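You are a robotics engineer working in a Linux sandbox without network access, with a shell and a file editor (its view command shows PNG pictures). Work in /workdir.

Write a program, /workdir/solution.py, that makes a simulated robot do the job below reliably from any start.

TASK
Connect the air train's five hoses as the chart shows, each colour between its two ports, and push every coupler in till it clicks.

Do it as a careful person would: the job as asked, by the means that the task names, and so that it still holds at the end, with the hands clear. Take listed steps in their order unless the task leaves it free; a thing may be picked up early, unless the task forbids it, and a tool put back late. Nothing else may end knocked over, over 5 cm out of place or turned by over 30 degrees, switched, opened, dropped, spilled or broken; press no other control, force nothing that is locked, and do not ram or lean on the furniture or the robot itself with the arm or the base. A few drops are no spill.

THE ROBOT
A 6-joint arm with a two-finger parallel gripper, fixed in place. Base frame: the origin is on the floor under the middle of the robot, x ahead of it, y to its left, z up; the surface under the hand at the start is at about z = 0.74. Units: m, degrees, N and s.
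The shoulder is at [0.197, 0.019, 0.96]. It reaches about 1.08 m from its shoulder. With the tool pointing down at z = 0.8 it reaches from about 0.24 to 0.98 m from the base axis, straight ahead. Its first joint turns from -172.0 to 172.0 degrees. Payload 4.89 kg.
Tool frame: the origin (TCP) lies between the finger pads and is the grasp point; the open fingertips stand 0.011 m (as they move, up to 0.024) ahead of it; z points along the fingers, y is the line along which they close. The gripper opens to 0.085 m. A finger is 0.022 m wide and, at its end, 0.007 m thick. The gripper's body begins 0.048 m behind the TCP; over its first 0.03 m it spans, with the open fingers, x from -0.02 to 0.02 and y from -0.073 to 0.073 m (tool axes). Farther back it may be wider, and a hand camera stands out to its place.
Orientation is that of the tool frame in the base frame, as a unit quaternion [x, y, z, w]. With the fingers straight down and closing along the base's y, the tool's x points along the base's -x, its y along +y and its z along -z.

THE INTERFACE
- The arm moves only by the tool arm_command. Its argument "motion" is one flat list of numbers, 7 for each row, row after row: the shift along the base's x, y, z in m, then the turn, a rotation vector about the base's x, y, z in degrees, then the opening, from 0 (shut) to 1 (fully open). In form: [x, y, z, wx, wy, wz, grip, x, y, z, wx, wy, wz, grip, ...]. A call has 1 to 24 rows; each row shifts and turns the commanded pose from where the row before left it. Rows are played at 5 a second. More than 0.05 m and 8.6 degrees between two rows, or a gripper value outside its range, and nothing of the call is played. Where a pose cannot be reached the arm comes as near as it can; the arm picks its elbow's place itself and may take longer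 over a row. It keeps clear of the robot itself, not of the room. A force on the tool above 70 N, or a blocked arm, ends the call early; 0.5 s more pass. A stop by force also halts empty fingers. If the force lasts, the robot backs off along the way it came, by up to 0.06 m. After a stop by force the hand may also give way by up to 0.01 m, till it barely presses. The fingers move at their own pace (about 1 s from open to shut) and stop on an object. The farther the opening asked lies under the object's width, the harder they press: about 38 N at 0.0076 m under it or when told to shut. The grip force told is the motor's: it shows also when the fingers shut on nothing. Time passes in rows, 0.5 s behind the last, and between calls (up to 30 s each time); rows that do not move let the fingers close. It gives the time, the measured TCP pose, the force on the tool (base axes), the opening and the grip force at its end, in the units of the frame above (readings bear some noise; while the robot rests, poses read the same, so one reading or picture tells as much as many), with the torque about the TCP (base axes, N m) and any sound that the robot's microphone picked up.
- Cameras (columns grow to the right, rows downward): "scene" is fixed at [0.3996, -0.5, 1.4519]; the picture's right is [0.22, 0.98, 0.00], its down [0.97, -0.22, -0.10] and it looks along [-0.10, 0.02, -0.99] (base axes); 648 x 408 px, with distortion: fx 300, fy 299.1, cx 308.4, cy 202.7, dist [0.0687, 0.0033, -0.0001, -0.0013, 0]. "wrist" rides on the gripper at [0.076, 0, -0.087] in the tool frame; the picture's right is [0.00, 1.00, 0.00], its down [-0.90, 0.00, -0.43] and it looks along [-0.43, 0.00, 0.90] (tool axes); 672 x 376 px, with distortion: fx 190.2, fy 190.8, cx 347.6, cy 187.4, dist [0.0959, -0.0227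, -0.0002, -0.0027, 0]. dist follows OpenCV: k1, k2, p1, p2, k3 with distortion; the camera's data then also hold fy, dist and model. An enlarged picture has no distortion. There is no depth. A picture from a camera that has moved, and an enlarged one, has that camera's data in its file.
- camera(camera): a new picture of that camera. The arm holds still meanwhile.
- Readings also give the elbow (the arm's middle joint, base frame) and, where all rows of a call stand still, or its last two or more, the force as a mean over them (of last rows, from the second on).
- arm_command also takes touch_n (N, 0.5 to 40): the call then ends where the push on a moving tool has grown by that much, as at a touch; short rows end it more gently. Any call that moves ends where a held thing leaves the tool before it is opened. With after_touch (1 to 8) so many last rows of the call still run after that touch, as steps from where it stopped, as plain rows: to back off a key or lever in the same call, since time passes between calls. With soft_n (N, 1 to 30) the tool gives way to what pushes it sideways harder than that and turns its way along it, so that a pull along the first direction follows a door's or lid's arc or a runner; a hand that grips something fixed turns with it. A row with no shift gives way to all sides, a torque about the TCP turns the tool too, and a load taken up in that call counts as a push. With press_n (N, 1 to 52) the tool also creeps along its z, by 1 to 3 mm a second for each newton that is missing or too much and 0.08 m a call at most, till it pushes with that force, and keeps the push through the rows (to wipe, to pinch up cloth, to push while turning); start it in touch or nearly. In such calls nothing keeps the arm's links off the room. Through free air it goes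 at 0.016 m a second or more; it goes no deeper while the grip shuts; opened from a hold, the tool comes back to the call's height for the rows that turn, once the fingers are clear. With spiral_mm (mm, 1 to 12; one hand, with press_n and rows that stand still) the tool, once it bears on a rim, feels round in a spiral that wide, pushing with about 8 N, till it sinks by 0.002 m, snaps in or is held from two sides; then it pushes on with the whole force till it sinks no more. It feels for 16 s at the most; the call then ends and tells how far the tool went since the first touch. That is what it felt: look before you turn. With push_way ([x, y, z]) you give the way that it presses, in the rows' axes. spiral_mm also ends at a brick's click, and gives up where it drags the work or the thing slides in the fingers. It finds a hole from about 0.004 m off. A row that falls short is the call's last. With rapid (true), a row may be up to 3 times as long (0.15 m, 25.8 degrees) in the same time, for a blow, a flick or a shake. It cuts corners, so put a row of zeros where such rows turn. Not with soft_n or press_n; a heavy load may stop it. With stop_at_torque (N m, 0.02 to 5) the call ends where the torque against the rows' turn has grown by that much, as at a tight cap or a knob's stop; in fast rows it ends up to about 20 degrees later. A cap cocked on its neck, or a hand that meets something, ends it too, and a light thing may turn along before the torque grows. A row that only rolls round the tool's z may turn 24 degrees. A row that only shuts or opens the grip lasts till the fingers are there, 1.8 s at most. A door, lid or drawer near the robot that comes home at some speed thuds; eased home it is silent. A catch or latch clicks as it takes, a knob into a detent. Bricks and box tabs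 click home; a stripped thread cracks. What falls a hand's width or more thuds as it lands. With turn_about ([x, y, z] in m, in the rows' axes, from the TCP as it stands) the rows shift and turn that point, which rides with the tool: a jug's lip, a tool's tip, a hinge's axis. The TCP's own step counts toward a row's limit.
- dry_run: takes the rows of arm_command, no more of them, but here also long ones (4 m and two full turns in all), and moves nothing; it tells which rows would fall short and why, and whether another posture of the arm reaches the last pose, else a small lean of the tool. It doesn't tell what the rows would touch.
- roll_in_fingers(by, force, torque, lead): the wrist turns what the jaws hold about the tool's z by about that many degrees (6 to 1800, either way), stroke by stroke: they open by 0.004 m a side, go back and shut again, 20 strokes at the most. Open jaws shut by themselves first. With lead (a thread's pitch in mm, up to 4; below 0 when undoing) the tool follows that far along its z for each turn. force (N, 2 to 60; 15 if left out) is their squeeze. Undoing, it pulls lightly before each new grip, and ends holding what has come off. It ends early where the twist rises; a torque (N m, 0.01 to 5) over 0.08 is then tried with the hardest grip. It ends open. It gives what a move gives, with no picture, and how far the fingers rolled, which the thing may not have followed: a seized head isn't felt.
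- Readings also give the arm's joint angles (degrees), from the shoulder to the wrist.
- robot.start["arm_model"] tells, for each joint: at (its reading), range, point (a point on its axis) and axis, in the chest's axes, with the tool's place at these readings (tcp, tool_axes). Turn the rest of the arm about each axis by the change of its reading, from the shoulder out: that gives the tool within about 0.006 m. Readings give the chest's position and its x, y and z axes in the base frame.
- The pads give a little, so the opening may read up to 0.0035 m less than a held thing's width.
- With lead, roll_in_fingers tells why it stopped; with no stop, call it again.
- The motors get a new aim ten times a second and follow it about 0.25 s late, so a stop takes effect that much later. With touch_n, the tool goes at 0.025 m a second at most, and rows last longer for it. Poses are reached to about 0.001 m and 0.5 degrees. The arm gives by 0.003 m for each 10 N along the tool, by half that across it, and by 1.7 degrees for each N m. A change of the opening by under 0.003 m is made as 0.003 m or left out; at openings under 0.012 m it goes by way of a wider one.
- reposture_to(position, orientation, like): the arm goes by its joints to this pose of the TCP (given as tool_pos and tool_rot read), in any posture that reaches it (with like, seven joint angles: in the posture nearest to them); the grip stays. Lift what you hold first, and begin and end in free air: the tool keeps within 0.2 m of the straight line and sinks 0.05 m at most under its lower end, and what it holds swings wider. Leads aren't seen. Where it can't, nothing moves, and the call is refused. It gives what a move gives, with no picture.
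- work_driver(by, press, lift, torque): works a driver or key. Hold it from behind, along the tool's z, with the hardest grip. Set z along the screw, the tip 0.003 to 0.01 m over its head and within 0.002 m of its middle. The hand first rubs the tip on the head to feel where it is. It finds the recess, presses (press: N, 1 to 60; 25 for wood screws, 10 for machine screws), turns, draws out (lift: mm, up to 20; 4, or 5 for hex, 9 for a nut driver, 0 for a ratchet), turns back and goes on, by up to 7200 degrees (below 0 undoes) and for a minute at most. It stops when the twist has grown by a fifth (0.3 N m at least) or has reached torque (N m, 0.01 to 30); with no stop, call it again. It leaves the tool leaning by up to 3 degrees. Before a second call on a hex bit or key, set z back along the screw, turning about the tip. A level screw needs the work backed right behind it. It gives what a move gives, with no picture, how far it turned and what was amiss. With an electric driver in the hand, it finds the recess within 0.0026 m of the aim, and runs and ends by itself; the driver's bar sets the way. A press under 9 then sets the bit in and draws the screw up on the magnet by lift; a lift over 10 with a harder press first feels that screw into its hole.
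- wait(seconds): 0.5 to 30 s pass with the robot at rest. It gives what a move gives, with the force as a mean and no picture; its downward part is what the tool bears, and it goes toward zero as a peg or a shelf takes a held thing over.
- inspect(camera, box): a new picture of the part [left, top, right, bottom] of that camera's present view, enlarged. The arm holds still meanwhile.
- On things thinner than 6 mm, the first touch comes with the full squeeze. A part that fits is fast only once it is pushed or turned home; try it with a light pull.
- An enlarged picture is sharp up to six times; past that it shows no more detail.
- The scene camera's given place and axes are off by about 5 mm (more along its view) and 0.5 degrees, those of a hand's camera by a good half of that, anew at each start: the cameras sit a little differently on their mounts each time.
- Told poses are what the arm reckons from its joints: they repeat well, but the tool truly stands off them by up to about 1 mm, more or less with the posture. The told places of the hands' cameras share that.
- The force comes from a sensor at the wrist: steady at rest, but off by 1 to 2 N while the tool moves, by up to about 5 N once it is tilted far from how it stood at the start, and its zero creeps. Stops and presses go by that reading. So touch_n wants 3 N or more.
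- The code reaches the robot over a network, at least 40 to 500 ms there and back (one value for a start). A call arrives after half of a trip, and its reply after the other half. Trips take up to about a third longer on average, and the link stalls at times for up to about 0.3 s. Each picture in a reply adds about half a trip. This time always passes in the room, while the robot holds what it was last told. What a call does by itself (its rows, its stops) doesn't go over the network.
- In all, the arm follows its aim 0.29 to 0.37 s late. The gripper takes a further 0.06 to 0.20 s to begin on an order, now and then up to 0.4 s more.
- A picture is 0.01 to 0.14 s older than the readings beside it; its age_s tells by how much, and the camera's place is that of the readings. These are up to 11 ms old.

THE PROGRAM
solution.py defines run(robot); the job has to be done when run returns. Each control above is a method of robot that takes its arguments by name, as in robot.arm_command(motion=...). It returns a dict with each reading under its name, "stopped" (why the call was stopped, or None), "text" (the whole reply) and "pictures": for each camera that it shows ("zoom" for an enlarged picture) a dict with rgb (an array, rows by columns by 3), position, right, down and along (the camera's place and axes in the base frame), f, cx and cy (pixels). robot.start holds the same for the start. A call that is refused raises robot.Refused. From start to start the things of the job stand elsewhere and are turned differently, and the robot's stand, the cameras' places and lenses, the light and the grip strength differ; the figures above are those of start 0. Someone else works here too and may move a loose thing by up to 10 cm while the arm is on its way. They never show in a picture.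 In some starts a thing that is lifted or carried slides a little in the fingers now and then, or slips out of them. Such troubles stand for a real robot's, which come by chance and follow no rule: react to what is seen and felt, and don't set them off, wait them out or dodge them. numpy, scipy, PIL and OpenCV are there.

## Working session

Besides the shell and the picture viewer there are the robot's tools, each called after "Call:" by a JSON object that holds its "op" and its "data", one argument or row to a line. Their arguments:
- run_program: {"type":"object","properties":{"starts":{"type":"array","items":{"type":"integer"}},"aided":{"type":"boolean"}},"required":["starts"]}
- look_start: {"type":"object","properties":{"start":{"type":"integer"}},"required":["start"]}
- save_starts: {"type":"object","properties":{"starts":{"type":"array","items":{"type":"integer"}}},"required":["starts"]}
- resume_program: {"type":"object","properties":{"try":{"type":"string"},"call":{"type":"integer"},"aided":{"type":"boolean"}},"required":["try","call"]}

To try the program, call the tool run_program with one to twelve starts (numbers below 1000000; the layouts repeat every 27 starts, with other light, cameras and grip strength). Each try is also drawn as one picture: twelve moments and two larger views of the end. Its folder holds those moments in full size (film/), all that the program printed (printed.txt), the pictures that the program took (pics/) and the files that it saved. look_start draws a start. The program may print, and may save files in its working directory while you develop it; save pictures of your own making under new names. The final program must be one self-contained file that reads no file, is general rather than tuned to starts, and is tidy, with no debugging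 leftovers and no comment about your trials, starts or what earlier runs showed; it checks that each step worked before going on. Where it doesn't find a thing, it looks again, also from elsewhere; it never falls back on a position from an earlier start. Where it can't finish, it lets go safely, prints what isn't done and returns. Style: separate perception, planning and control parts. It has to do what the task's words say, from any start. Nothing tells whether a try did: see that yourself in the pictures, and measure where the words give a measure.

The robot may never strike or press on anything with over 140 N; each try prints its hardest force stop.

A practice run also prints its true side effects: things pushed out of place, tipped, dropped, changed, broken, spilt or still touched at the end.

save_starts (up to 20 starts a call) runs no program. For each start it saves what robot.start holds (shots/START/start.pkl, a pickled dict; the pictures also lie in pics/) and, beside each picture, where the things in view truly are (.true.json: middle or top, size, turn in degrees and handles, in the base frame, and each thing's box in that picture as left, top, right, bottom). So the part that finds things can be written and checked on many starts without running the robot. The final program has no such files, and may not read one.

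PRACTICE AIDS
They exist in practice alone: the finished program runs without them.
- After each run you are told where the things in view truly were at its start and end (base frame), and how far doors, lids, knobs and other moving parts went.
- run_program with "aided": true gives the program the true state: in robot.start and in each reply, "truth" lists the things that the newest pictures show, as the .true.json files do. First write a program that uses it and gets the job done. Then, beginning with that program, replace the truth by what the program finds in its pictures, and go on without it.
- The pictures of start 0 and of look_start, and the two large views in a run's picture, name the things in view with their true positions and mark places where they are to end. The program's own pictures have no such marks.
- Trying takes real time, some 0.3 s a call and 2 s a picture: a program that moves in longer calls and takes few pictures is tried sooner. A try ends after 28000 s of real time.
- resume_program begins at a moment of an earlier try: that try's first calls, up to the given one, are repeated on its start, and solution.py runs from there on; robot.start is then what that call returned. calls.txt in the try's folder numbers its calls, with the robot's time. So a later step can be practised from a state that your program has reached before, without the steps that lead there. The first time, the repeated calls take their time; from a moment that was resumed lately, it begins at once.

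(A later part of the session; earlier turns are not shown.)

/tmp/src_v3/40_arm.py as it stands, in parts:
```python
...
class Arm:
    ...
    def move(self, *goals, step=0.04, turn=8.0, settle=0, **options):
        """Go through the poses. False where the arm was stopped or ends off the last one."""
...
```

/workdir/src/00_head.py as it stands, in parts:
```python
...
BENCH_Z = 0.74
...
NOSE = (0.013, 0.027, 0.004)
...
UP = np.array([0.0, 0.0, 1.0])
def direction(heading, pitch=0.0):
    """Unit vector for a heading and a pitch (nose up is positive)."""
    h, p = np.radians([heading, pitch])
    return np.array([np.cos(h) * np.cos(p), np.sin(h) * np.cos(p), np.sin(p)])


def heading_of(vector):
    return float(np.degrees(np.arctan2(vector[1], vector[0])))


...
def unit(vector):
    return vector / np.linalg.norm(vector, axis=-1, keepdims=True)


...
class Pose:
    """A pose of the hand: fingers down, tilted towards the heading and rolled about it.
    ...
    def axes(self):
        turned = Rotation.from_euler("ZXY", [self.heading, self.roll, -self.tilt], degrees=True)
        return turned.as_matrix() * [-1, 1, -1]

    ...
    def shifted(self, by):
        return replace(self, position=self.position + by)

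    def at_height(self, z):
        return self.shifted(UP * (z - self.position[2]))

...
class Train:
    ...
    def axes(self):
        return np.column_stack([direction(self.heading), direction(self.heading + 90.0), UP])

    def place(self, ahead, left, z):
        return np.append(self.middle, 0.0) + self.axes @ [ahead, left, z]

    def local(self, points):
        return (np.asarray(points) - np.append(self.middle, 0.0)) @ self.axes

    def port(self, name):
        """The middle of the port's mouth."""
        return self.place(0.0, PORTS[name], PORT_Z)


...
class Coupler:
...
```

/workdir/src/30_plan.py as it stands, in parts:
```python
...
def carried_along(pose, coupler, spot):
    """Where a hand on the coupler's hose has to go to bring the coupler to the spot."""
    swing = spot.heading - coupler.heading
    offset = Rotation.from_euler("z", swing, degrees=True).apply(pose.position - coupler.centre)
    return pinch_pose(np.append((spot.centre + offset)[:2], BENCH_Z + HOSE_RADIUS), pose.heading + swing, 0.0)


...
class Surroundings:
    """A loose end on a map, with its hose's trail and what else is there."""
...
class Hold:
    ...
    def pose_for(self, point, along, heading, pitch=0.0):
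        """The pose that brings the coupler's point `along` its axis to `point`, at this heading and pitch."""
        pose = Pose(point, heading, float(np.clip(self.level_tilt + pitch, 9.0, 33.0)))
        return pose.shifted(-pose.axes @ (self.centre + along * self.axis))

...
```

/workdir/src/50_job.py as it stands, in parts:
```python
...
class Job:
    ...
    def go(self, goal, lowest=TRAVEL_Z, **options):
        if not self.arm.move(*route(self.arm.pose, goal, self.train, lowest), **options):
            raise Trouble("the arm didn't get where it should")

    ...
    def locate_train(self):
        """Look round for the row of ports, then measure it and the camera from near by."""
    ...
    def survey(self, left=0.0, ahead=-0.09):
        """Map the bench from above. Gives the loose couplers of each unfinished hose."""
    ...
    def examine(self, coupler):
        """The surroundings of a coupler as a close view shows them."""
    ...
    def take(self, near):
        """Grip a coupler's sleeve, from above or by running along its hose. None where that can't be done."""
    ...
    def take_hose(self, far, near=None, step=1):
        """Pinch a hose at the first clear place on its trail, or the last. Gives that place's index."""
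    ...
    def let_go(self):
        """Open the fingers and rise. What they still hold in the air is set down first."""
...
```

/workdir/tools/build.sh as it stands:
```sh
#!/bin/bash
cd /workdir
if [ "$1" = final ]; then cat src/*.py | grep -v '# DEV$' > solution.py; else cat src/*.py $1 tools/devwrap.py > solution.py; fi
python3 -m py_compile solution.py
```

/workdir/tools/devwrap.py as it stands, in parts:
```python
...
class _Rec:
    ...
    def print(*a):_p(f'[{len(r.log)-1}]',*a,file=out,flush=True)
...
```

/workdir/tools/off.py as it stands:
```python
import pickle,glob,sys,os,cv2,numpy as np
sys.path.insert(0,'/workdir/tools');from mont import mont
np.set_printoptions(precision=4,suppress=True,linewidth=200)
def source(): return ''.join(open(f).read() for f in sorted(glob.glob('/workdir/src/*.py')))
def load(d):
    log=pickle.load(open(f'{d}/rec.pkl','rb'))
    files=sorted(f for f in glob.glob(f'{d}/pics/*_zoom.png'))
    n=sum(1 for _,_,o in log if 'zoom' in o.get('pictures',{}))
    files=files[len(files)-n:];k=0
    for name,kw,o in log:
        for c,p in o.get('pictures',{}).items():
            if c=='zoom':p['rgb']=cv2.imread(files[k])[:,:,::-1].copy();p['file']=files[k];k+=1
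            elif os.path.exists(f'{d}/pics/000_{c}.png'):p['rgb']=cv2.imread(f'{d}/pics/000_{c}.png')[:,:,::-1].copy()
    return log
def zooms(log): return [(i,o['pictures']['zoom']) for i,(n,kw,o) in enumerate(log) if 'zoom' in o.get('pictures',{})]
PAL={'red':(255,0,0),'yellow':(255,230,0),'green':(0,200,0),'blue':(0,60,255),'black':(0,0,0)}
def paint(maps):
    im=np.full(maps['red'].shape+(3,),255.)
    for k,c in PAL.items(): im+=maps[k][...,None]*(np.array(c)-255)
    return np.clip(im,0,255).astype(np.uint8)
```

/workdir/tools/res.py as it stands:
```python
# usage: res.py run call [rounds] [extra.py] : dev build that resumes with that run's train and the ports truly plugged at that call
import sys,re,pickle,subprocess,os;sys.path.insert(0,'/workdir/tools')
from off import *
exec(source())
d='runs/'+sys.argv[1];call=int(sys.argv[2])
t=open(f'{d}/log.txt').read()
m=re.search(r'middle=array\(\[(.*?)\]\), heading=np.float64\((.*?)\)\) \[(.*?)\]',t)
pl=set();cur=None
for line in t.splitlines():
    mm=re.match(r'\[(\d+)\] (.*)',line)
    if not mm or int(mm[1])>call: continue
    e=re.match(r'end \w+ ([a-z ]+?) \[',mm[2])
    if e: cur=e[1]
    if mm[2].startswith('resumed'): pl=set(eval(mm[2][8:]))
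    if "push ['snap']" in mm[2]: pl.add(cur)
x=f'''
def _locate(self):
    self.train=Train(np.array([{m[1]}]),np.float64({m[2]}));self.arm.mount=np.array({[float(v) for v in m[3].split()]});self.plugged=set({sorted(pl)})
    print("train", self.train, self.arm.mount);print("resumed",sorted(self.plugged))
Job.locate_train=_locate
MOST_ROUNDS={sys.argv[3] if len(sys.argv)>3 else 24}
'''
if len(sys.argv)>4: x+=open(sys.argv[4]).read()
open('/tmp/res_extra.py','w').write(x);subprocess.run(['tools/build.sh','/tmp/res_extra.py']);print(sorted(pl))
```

View /tmp/a.png

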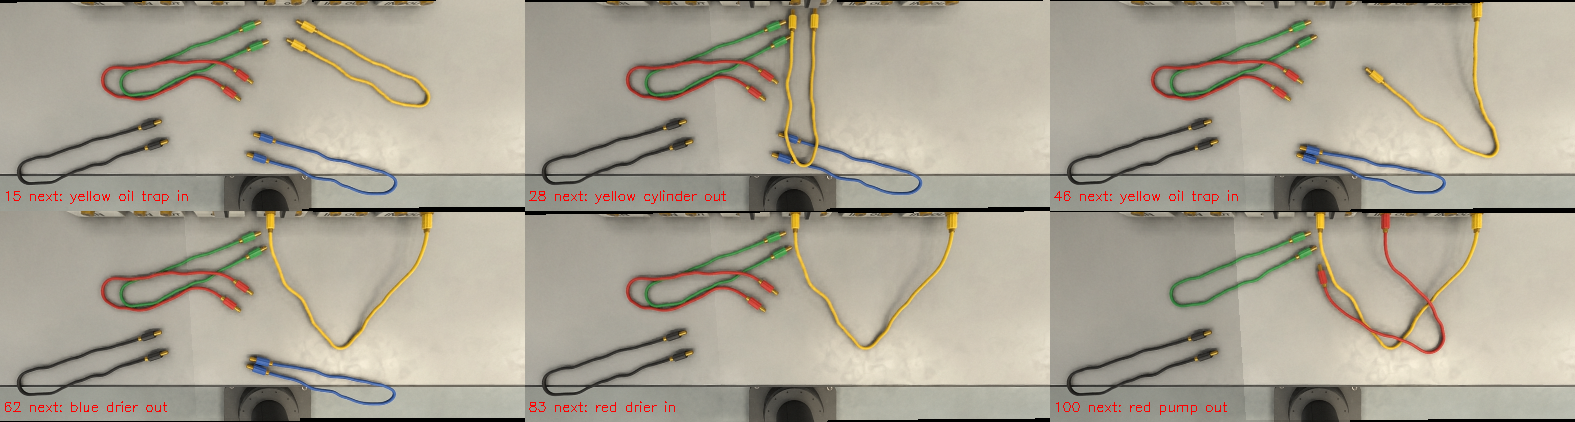

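View /tmp/b.png

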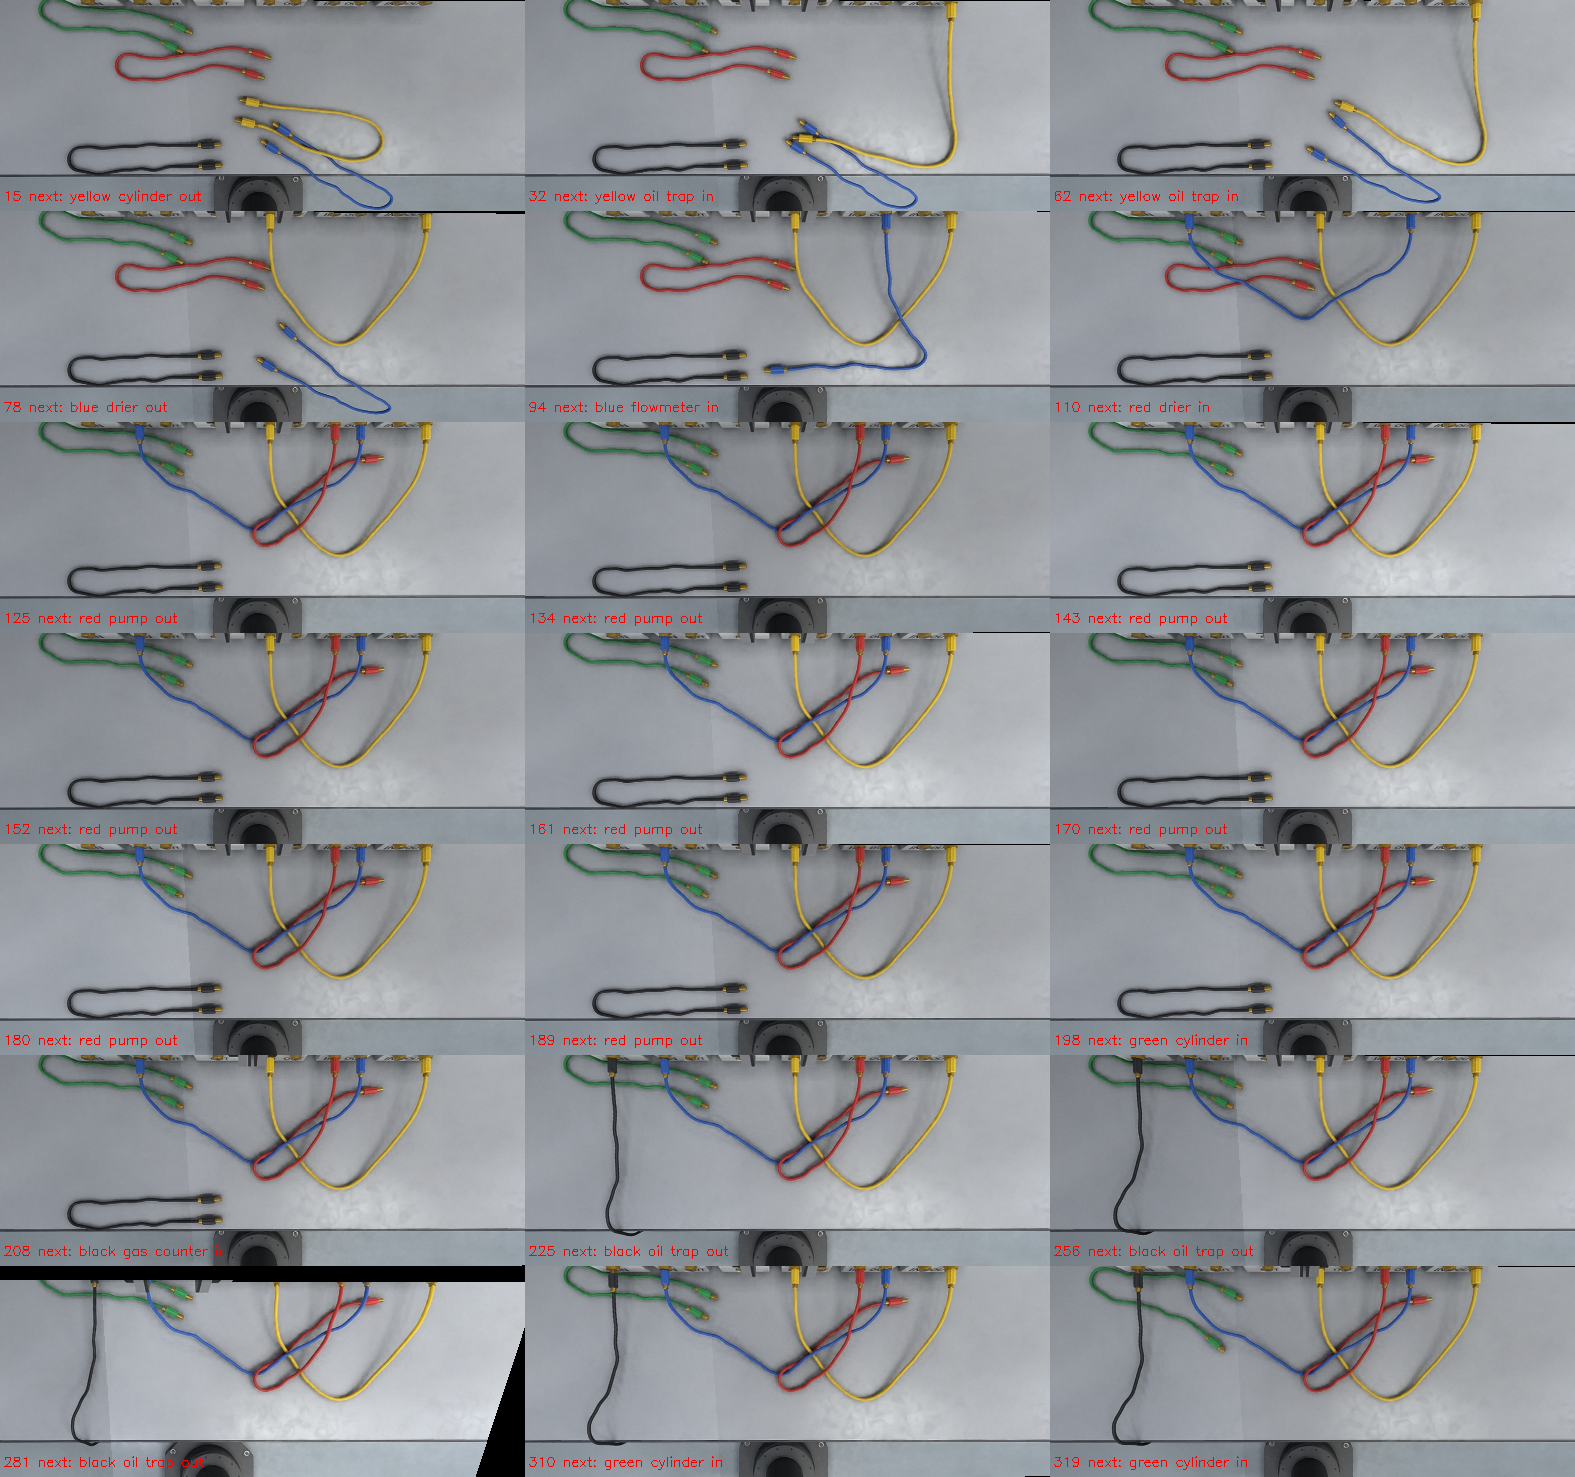

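```bash
cd /workdir && cat > /tmp/x2.py <<'E'
def _tell(self,colour,tag):
    r=self.arm.robot.camera(camera="scene")
    out=[]
    for t in r.get("truth",{}).get("things",[]) if isinstance(r.get("truth"),dict) else r.get("truth",[]):
        if t["name"]==colour+" coupler":
            d=(np.array(t["centre"])-self.arm.pose.position); h=self.leg_h
            out.append(((self.train.local(np.array(t["centre"]))-BENCH_Z*UP).round(3).tolist(),"rel",round(float(d@direction(h)),3),round(float(d@direction(h+90)),3),t.get("tilt")))
    print(tag,(self.train.local(self.arm.pose.position)-BENCH_Z*UP).round(2),out)
Job.tell=_tell
def _stage(self,colour,which,S,H,maxi):
    loose=self.survey()
    print("end",colour,"pump out [")
    cs=sorted(loose[colour],key=lambda c:self.train.local(c.centre)[0])
    c=cs[which]
    far=Surroundings(self.bench,c,self.plugged)
    far.trail=far.trail[:maxi]
    idx=self.take_hose(far,step=-1)
    p=self.arm.pose
    h=heading_of(c.centre-p.position);self.leg_h=h
    self.tell(colour,f"idx {idx} of {len(far.trail)}")
    spot=Coupler(colour,self.train.place(*S,c.centre[2]),self.train.heading+H)
    down=carried_along(p,replace(c,heading=h),spot)
    self.arm.move(p.shifted(0.12*UP),p.shifted(0.06*direction(h)).at_height(BENCH_Z+0.28),step=0.02,settle=3);self.tell(colour,"up")
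    self.leg_h=spot.heading
    self.arm.move(down.shifted(0.14*spot.axis).at_height(BENCH_Z+0.28),step=0.025,settle=3);self.tell(colour,"over")
    self.arm.move(down.shifted(0.12*spot.axis).at_height(BENCH_Z+0.2),step=0.02,settle=1);self.tell(colour,"0.2")
    self.arm.move(down.shifted(0.05*spot.axis).at_height(BENCH_Z+0.11),down.shifted(0.008*UP),step=0.02,settle=1);self.tell(colour,"down")
    self.let_go()
Job.stage=_stage
def _work(self):
    self.locate_train()
    self.stage("blue",1,(-0.22,-0.05),80,60)
    self.stage("black",0,(-0.26,0.1),-80,36)
    self.stage("yellow",0,(-0.1,-0.2),80,60)
    self.stage("yellow",0,(-0.1,-0.4),-80,60)
    self.survey();print("end red pump out [")
Job.work=_work
E
python3 tools/res.py 017_start0 13 24 /tmp/x2.py
```

```text
[]
```

Call:
{"op": "resume_program", "data": {
  "try": "runs/017_start0",
  "call": 12,
  "aided": true
}}

```text
start 0: the program ran to its end; ended at 179 s after 92 calls; force stops 0; side effects: none; picture: runs/020_start0/film.png
truly, at the start (base frame, m): red hose middle [0.571, -0.2, 0.745]; red coupler middle [0.456, -0.31, 0.747], turned -43.0 degrees; red coupler middle [0.47, -0.318, 0.747], turned -44.0 degrees; blue hose middle [0.256, -0.474, 0.744]; blue coupler middle [0.301, -0.321, 0.747], turned -24.0 degrees; blue coupler middle [0.339, -0.338, 0.747], turned 156.0 degrees; green hose middle [0.613, -0.241, 0.745]; green coupler middle [0.519, -0.371, 0.747], turned -29.0 degrees; green coupler middle [0.552, -0.386, 0.747], turned -31.0 degrees; yellow hose middle [0.283, -0.606, 0.744]; yellow coupler middle [0.412, -0.512, 0.747], turned -63.0 degrees; yellow coupler middle [0.432, -0.549, 0.747], turned 120.0 degrees; black hose middle [0.591, -0.044,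 0.744]; black coupler middle [0.484, -0.163, 0.747], turned 146.0 degrees; black coupler middle [0.519, -0.187, 0.747], turned -35.0 degrees
truly, at the end (base frame, m): red hose middle [0.572, -0.2, 0.745]; red coupler middle [0.457, -0.311, 0.747], turned -42.0 degrees; red coupler middle [0.471, -0.319, 0.747], turned 130.0 degrees; blue hose middle [0.254, -0.41, 0.744]; blue coupler middle [0.386, -0.325, 0.748], turned -64.0 degrees; blue coupler middle [0.401, -0.347, 0.748], turned 123.0 degrees; green hose middle [0.613, -0.241, 0.745]; green coupler middle [0.519, -0.371, 0.747], turned -28.0 degrees; green coupler middle [0.552, -0.386, 0.747], turned -31.0 degrees; yellow hose middle [0.307, -0.499, 0.747]; yellow coupler middle [0.256, -0.656, 0.748], turned -22.0 degrees; yellow coupler middle [0.418, -0.6, 0.747], turned -118.0 degrees; black hose middle [0.545, -0.072, 0.745]; black coupler middle [0.484, -0.215, 0.748], turned 152.0 degrees; black coupler middle [0.503, -0.224, 0.749], turned 95.0 degrees
to flowmeter in, green to flowmeter out, red to pump out, yellow to oil trap in, black to oil trap out, red to drier in, blue to drier out, green to cylinder in, yellow to cylinder out.
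[91] cpu 14.4
```

```bash
cd /workdir && d=$(ls -d runs/* | tail -1); grep -v -e 'Not done' -e train $d/log.txt | cut -c1-200; python3 tools/seq.py $d /tmp/a.png 3
```

```text
[0] resumed []
[3] end blue pump out [
[5]    hose 45 [-0.1583 -0.3177  0.7641]
[7]    short 0.3
[9] idx 45 of 49 [-0.16 -0.32  0.02] [([-0.292, -0.105, 0.007], 'rel', 0.248, 0.042, 90), ([-0.254, -0.089, 0.008], 'rel', 0.248, 0.001, 90)]
[11] up [-0.18 -0.26  0.28] [([-0.271, -0.147, 0.018], 'rel', 0.141, 0.039, 49), ([-0.226, -0.134, 0.074], 'rel', 0.135, -0.008, 17)]
[13] over [-0.24 -0.15  0.28] [([-0.251, -0.015, 0.017], 'rel', 0.133, 0.037, 51), ([-0.214, -0.043, 0.063], 'rel', 0.112, -0.005, 10)]
[15] 0.2 [-0.24 -0.17  0.2 ] [([-0.242, 0.025, 0.01], 'rel', 0.194, 0.035, 75), ([-0.212, -0.003, 0.021], 'rel', 0.172, -0.0, 32)]
[17] down [-0.26 -0.29  0.03] [([-0.231, -0.047, 0.008], 'rel', 0.246, 0.012, 90), ([-0.205, -0.05, 0.008], 'rel', 0.247, -0.015, 90)]
[24] end black pump out [
[26]    hose 33 [-0.3129  0.3223  0.7641]
[28]    short 0.4
[30] idx 33 of 36 [-0.31  0.32  0.02] [([-0.275, 0.137, 0.008], 'rel', 0.189, -0.002, 90), ([-0.234, 0.145, 0.007], 'rel', 0.191, 0.04, 90)]
[32] up [-0.3   0.26  0.28] [([-0.256, 0.148, 0.135], 'rel', 0.123, 0.019, 26), ([-0.243, 0.175, 0.017], 'rel', 0.1, 0.037, 51)]
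[34] over [-0.27  0.14  0.28] [([-0.233, 0.021, 0.137], 'rel', 0.127, 0.013, 28), ([-0.214, 0.094, 0.017], 'rel', 0.059, 0.045, 52)]
[36] 0.2 [-0.27  0.16  0.2 ] [([-0.242, 0.039, 0.057], 'rel', 0.128, 0.007, 28), ([-0.208, 0.022, 0.009], 'rel', 0.151, 0.038, 75)]
[38] down [-0.29  0.28  0.03] [([-0.24, 0.101, 0.008], 'rel', 0.188, 0.02, 90), ([-0.22, 0.106, 0.009], 'rel', 0.186, 0.04, 96)]
[45] end yellow pump out [
[47]    hose 45 [-0.153  -0.4002  0.7641]
[49]    short 0.4
[51] idx 45 of 49 [-0.15 -0.4   0.02] [([-0.08, -0.161, 0.007], 'rel', 0.25, 0.0, 90), ([-0.039, -0.172, 0.007], 'rel', 0.251, -0.042, 90)]
[53] up [-0.14 -0.34  0.28] [([-0.139, -0.249, 0.044], 'rel', 0.089, 0.031, 8), ([-0.069, -0.223, 0.018], 'rel', 0.134, -0.029, 47)]
[55] over [-0.12 -0.3   0.28] [([-0.142, -0.188, 0.052], 'rel', 0.107, 0.044, 15), ([-0.061, -0.176, 0.018], 'rel', 0.133, -0.034, 48)]
[57] 0.2 [-0.12 -0.32  0.2 ] [([-0.146, -0.136, 0.019], 'rel', 0.178, 0.056, 45), ([-0.058, -0.139, 0.01], 'rel', 0.19, -0.031, 75)]
[59] down [-0.14 -0.44  0.03] [([-0.153, -0.189, 0.008], 'rel', 0.245, 0.054, 90), ([-0.083, -0.196, 0.008], 'rel', 0.25, -0.016, 90)]
[66] end yellow pump out [
[68]    hose 45 [-0.1467 -0.437   0.7641]
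[70]    short 0.1
[72] idx 45 of 49 [-0.15 -0.44  0.02] [([-0.153, -0.189, 0.008], 'rel', 0.248, 0.001, 90), ([-0.085, -0.196, 0.008], 'rel', 0.24, -0.067, 90)]
[74] up [-0.15 -0.38  0.28] [([-0.17, -0.257, 0.059], 'rel', 0.121, 0.019, 16), ([-0.102, -0.251, 0.018], 'rel', 0.125, -0.049, 47)]
[77] over [-0.12 -0.3   0.28] [([-0.081, -0.399, 0.053], 'rel', 0.105, 0.019, 11), ([-0.051, -0.224, 0.012], 'rel', -0.062, 0.079, 67)]
[79] 0.2 [-0.12 -0.28  0.2 ] [([-0.073, -0.452, 0.019], 'rel', 0.179, 0.018, 43), ([-0.006, -0.215, 0.007], 'rel', -0.042, 0.125, 90)]
[81] down [-0.14 -0.16  0.03] [([-0.085, -0.401, 0.008], 'rel', 0.246, 0.015, 90), ([-0.008, -0.215, 0.007], 'rel', 0.077, 0.122, 90)]
[88] end red pump out [
[91] cpu 14.4
```

View /tmp/a.png

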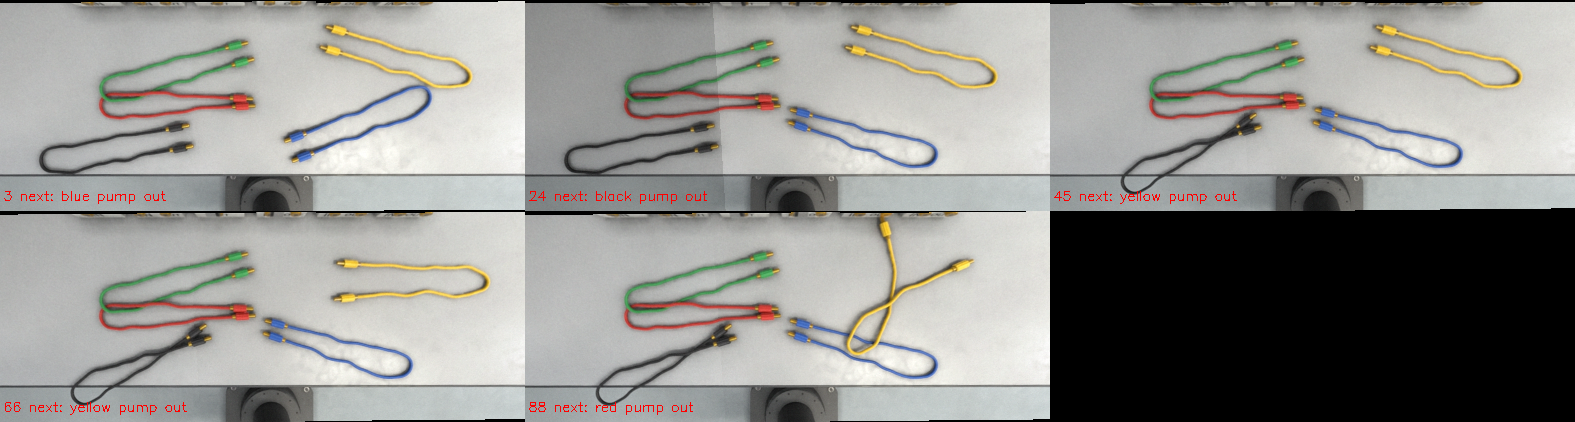

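```bash
cd /workdir && cat > /tmp/x3.py <<'E'
def _work(self):
    self.locate_train()
    arm=self.arm
    self.go(Pose(self.train.place(-0.25,0,BENCH_Z+0.3),self.train.heading,13.0))
    for z,tilt in ((0.6,13),(0.6,45),(0.5,13)):
      for h in (0,90,-90):
        out=''
        for a in (-0.1,-0.2,-0.3):
            for l in (-0.4,-0.2,0,0.2,0.4):
                g=Pose(self.train.place(a,l,BENCH_Z+z),self.train.heading+h,tilt)
                m=[*(g.position-arm.pose.position),*Rotation.from_matrix(g.axes@arm.pose.axes.T).as_rotvec(degrees=True),0.5]
                r=arm.robot.dry_run(motion=[float(v) for v in m])
                bad='short' in r['text'] and 'no row' not in r['text'].lower()
                if (a,l,h,tilt,z) in((-0.3,0,0,13,0.6),(-0.1,0.4,0,13,0.6)):print(r['text'][:400])
                out+='x' if bad else '.'
            out+=' '
        print(z,tilt,h,out)
Job.work=_work
E
python3 tools/res.py 019_start8 13 24 /tmp/x3.py; sed -n 11,16p runs/019_start8/calls.txt
```

```text
[]
11 22.1 s arm_command
12 22.5 s inspect
13 26.2 s arm_command
14 26.5 s inspect
15 27.1 s inspect
16 36.0 s arm_command
```

Call:
{"op": "resume_program", "data": {
  "try": "runs/019_start8",
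  "call": 12
}}

```text
start 8: the program ran to its end; ended at 79 s after 140 calls; force stops 0; side effects: none; picture: runs/021_start8/film.png
truly, at the start (base frame, m): red hose middle [0.731, -0.402, 0.748]; red coupler middle [0.581, -0.452, 0.747], turned 140.0 degrees; red coupler middle [0.601, -0.488, 0.747], turned -99.0 degrees; blue hose middle [0.337, -0.454, 0.74]; blue coupler middle [0.488, -0.403, 0.747], turned 99.0 degrees; blue coupler middle [0.496, -0.444, 0.747], turned 101.0 degrees; green hose middle [0.775, -0.27, 0.744]; green coupler middle [0.705, -0.414, 0.747], turned 166.0 degrees; green coupler middle [0.745, -0.427, 0.747], turned -3.0 degrees; yellow hose middle [0.492, -0.693, 0.744]; yellow coupler middle [0.551, -0.546, 0.747], turned 168.0 degrees; yellow coupler middle [0.589, -0.565, 0.747], turned 156.0 degrees; black hose middle [0.739, -0.159, 0.744]; black coupler middle [0.607, -0.249, 0.747], turned 132.0 degrees; black coupler middle [0.635, -0.28, 0.747], turned -49.0 degrees
truly, at the end (base frame, m): red hose middle [0.731, -0.402, 0.748]; red coupler middle [0.581, -0.452, 0.747], turned 140.0 degrees; red coupler middle [0.601, -0.488, 0.747], turned -99.0 degrees; blue hose middle [0.337, -0.454, 0.74]; blue coupler middle [0.488, -0.403, 0.747], turned 99.0 degrees; blue coupler middle [0.496, -0.444, 0.747], turned 101.0 degrees; green hose middle [0.775, -0.27, 0.744]; green coupler middle [0.705, -0.414, 0.747], turned 166.0 degrees; green coupler middle [0.745, -0.427, 0.747], turned -3.0 degrees; yellow hose middle [0.492, -0.693, 0.744]; yellow coupler middle [0.551, -0.546, 0.747], turned 168.0 degrees; yellow coupler middle [0.589, -0.565, 0.747], turned 156.0 degrees; black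 hose middle [0.739, -0.159, 0.744]; black coupler middle [0.607, -0.249, 0.747], turned 132.0 degrees; black coupler middle [0.635, -0.28, 0.747], turned -49.0 degrees
to flowmeter in, green to flowmeter out, red to pump out, yellow to oil trap in, black to oil trap out, red to drier in, blue to drier out, green to cylinder in, yellow to cylinder out.
[139] cpu 0.2
```

```bash
cd /workdir && d=$(ls -d runs/* | tail -1); grep -v -e 'Not done' -e train $d/log.txt | cut -c1-400
```

```text
[0] resumed []
[6] would fall short: row 1 (row 1: joint 3 at its end (1 is at the shoulder); short by 0.126 m and 0.0 degrees; no clear posture reaches the last pose from here)
[14] every row is in reach
[16] 0.6 13 0 xxxxx x...x ..... 
[31] 0.6 13 90 xxxxx xx.xx x...x 
[46] 0.6 13 -90 xxxxx x..xx ....x 
[61] 0.6 45 0 ..... ..... ..... 
[76] 0.6 45 90 xxxxx xx... x.... 
[91] 0.6 45 -90 xxxxx ...xx ...xx 
[106] 0.5 13 0 x...x ..... ..... 
[121] 0.5 13 90 xx.xx x.... ..... 
[136] 0.5 13 -90 x..xx ....x ..... 
[139] cpu 0.2
```

```bash
cd /workdir && cat > /tmp/tell.py <<'E'
def _tell(self,colour,tag):
    r=self.arm.robot.camera(camera="scene")
    out=[];L=lambda p:(self.train.local(np.array(p))-BENCH_Z*UP)
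    for t in r.get("truth",{}).get("things",[]) if isinstance(r.get("truth"),dict) else r.get("truth",[]):
        if t["name"]==colour+" coupler" and np.linalg.norm(np.array(t["centre"])-self.arm.pose.position)>0.035:
            out.append((L(t["centre"]).round(2).tolist(),t.get("tilt")))
        if t["name"]==colour+" hose":
            c=L(t["corners"]);out.append(("rear",c[c[:,0].argmin()].round(2).tolist()))
    print(tag,L(self.arm.pose.position).round(2),out)
Job.tell=_tell
E
cat /tmp/tell.py > /tmp/x4.py; cat >> /tmp/x4.py <<'E'
def _cycle(self,colour,hold,port,S,verbose):
    arm,T=self.arm,self.train
    G=hold.pose_for(T.port(port)-0.032*T.axes[:,0],NOSE[1],T.heading)
    s=T.place(*S,BENCH_Z);u=unit((G.position-s)*[1,1,0])
    def at(r,z,tilt): return Pose(s+r*u+z*UP+0.05*(1-r/0.3)*T.axes[:,0],T.heading,tilt)
    arm.move(arm.pose.at_height(BENCH_Z+0.3),step=0.02)
    ok=arm.move(at(0,0.62,45),step=0.02,settle=5);self.tell(colour,f"{port} {S} top {ok}")
    for r,z,tilt in ((0.0,0.55,45),(0.12,0.48,40),(0.2,0.4,30),(0.26,0.3,20)):
        arm.move(at(r,z,tilt),step=0.02,settle=verbose)
        if verbose:self.tell(colour,"  ")
    arm.move(G.shifted(-0.03*T.axes[:,0]).at_height(BENCH_Z+0.19),step=0.02)
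    if verbose:self.tell(colour,"  ")
    arm.move(G,step=0.02,settle=1);self.tell(colour,"  end")
Job.cycle=_cycle
def _work(self):
    self.locate_train()
    loose=self.survey()
    c=max(loose["blue"],key=lambda c:self.train.local(c.centre)[0])
    hold=self.take(self.examine(c))
    self.cycle("blue",hold,"drier out",(-0.22,0.05),1)
    self.cycle("blue",hold,"drier out",(-0.22,0.05),0)
    self.cycle("blue",hold,"cylinder out",(-0.24,-0.08),0)
    self.cycle("blue",hold,"cylinder out",(-0.15,-0.08),0)
    self.cycle("blue",hold,"cylinder in",(-0.26,-0.05),0)
Job.work=_work
E
python3 tools/res.py 017_start2 13 24 /tmp/x4.py
```

```text
[]
```

Call:
{"op": "resume_program", "data": {
  "try": "runs/017_start2",
  "call": 12,
  "aided": true
}}

```text
start 2: the program ran to its end; ended at 156 s after 74 calls; force stops 0; side effects: none; picture: runs/022_start2/film.png
truly, at the start (base frame, m): red hose middle [0.741, -0.227, 0.744]; red coupler middle [0.582, -0.244, 0.747], turned -78.0 degrees; red coupler middle [0.592, -0.284, 0.747], turned 105.0 degrees; blue hose middle [0.168, -0.536, 0.743]; blue coupler middle [0.308, -0.46, 0.747], turned -71.0 degrees; blue coupler middle [0.323, -0.499, 0.747], turned 111.0 degrees; green hose middle [0.654, -0.365, 0.744]; green coupler middle [0.518, -0.448, 0.747], turned 129.0 degrees; green coupler middle [0.544, -0.481, 0.747], turned -52.0 degrees; yellow hose middle [0.317, -0.776, 0.744]; yellow coupler middle [0.387, -0.634, 0.747], turned 167.0 degrees; yellow coupler middle [0.424, -0.656, 0.747], turned 153.0 degrees; black hose middle [0.577, -0.125, 0.744]; black coupler middle [0.47, -0.243, 0.747], turned 146.0 degrees; black coupler middle [0.505, -0.267, 0.747], turned -35.0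 degrees
truly, at the end (base frame, m): red hose middle [0.741, -0.227, 0.744]; red coupler middle [0.582, -0.244, 0.747], turned -78.0 degrees; red coupler middle [0.592, -0.284, 0.747], turned 105.0 degrees; blue hose middle [0.226, -0.531, 0.744]; blue coupler middle [0.385, -0.427, 0.748], turned -71.0 degrees; blue coupler middle [0.346, -0.681, 0.75], turned 127.0 degrees; green hose middle [0.654, -0.365, 0.744]; green coupler middle [0.518, -0.448, 0.747], turned 129.0 degrees; green coupler middle [0.544, -0.481, 0.747], turned -52.0 degrees; yellow hose middle [0.318, -0.776, 0.744]; yellow coupler middle [0.388, -0.634, 0.748], turned -85.0 degrees; yellow coupler middle [0.424, -0.656, 0.747], turned 153.0 degrees; black hose middle [0.577, -0.125, 0.744]; black coupler middle [0.47, -0.243, 0.747], turned 146.0 degrees; black coupler middle [0.505, -0.267, 0.747], turned -35.0 degrees
to flowmeter in, green to flowmeter out, red to pump out, yellow to oil trap in, black to oil trap out, red to drier in, blue to drier out, green to cylinder in, yellow to cylinder out.
[73] cpu 3.2
```

```bash
cd /workdir && d=$(ls -d runs/* | tail -1); grep -v -e 'Not done' -e train $d/log.txt | cut -c1-200
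```

```text
[0] resumed []
[5]    direct 0.76
[7]    short 0.1
[12] drier out (-0.22, 0.05) top True [-0.17  0.05  0.62] [('rear', [-0.24, -0.02, 0.36]), ([-0.23, 0.05, 0.07], 2)]
[14]    [-0.17  0.05  0.55] [('rear', [-0.26, -0.04, 0.29]), ([-0.22, 0.06, 0.02], 6)]
[16]    [-0.13 -0.05  0.48] [('rear', [-0.24, -0.14, 0.22]), ([-0.22, 0.05, 0.02], 38)]
[18]    [-0.1  -0.12  0.4 ] [('rear', [-0.22, 0.02, 0.02]), ([-0.22, 0.04, 0.01], 65)]
[20]    [-0.08 -0.17  0.3 ] [('rear', [-0.22, 0.01, 0.01]), ([-0.22, 0.03, 0.01], 85)]
[22]    [-0.09 -0.2   0.19] [('rear', [-0.25, -0.26, 0.02]), ([-0.23, 0.03, 0.01], 90)]
[24]   end [-0.06 -0.2   0.06] [('rear', [-0.34, -0.23, 0.0]), ([-0.2, 0.01, 0.01], 90)]
[28] drier out (-0.22, 0.05) top True [-0.17  0.05  0.62] [('rear', [-0.24, -0.01, 0.36]), ([-0.22, 0.07, 0.07], 5)]
[35]   end [-0.06 -0.2   0.06] [('rear', [-0.34, -0.22, 0.0]), ([-0.2, 0.02, 0.01], 90)]
[37]    off 3.7 0.4 [-0.48  1.41 -0.59] [-77.4, -13.2, 0.0, 89.8, 116.7, 68.1, -24.4]
[39] cylinder out (-0.24, -0.08) top True [-0.19 -0.08  0.62] [('rear', [-0.26, -0.13, 0.35]), ([-0.24, -0.02, 0.07], 9)]
[46]   end [-0.06 -0.32  0.06] [('rear', [-0.34, -0.32, 0.0]), ([-0.21, -0.08, 0.01], 90)]
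[50] cylinder out (-0.15, -0.08) top True [-0.1  -0.08  0.62] [('rear', [-0.17, -0.14, 0.36]), ([-0.16, -0.07, 0.07], 3)]
[57]   end [-0.06 -0.32  0.06] [('rear', [-0.34, -0.33, 0.0]), ([-0.15, -0.13, 0.01], 90)]
[61] cylinder in (-0.26, -0.05) top True [-0.21 -0.05  0.62] [('rear', [-0.28, -0.11, 0.35]), ([-0.26, -0.03, 0.07], 4)]
[68]   end [-0.06 -0.28  0.06] [('rear', [-0.34, -0.31, 0.0]), ([-0.21, -0.07, 0.01], 90)]
[73] cpu 3.2
```

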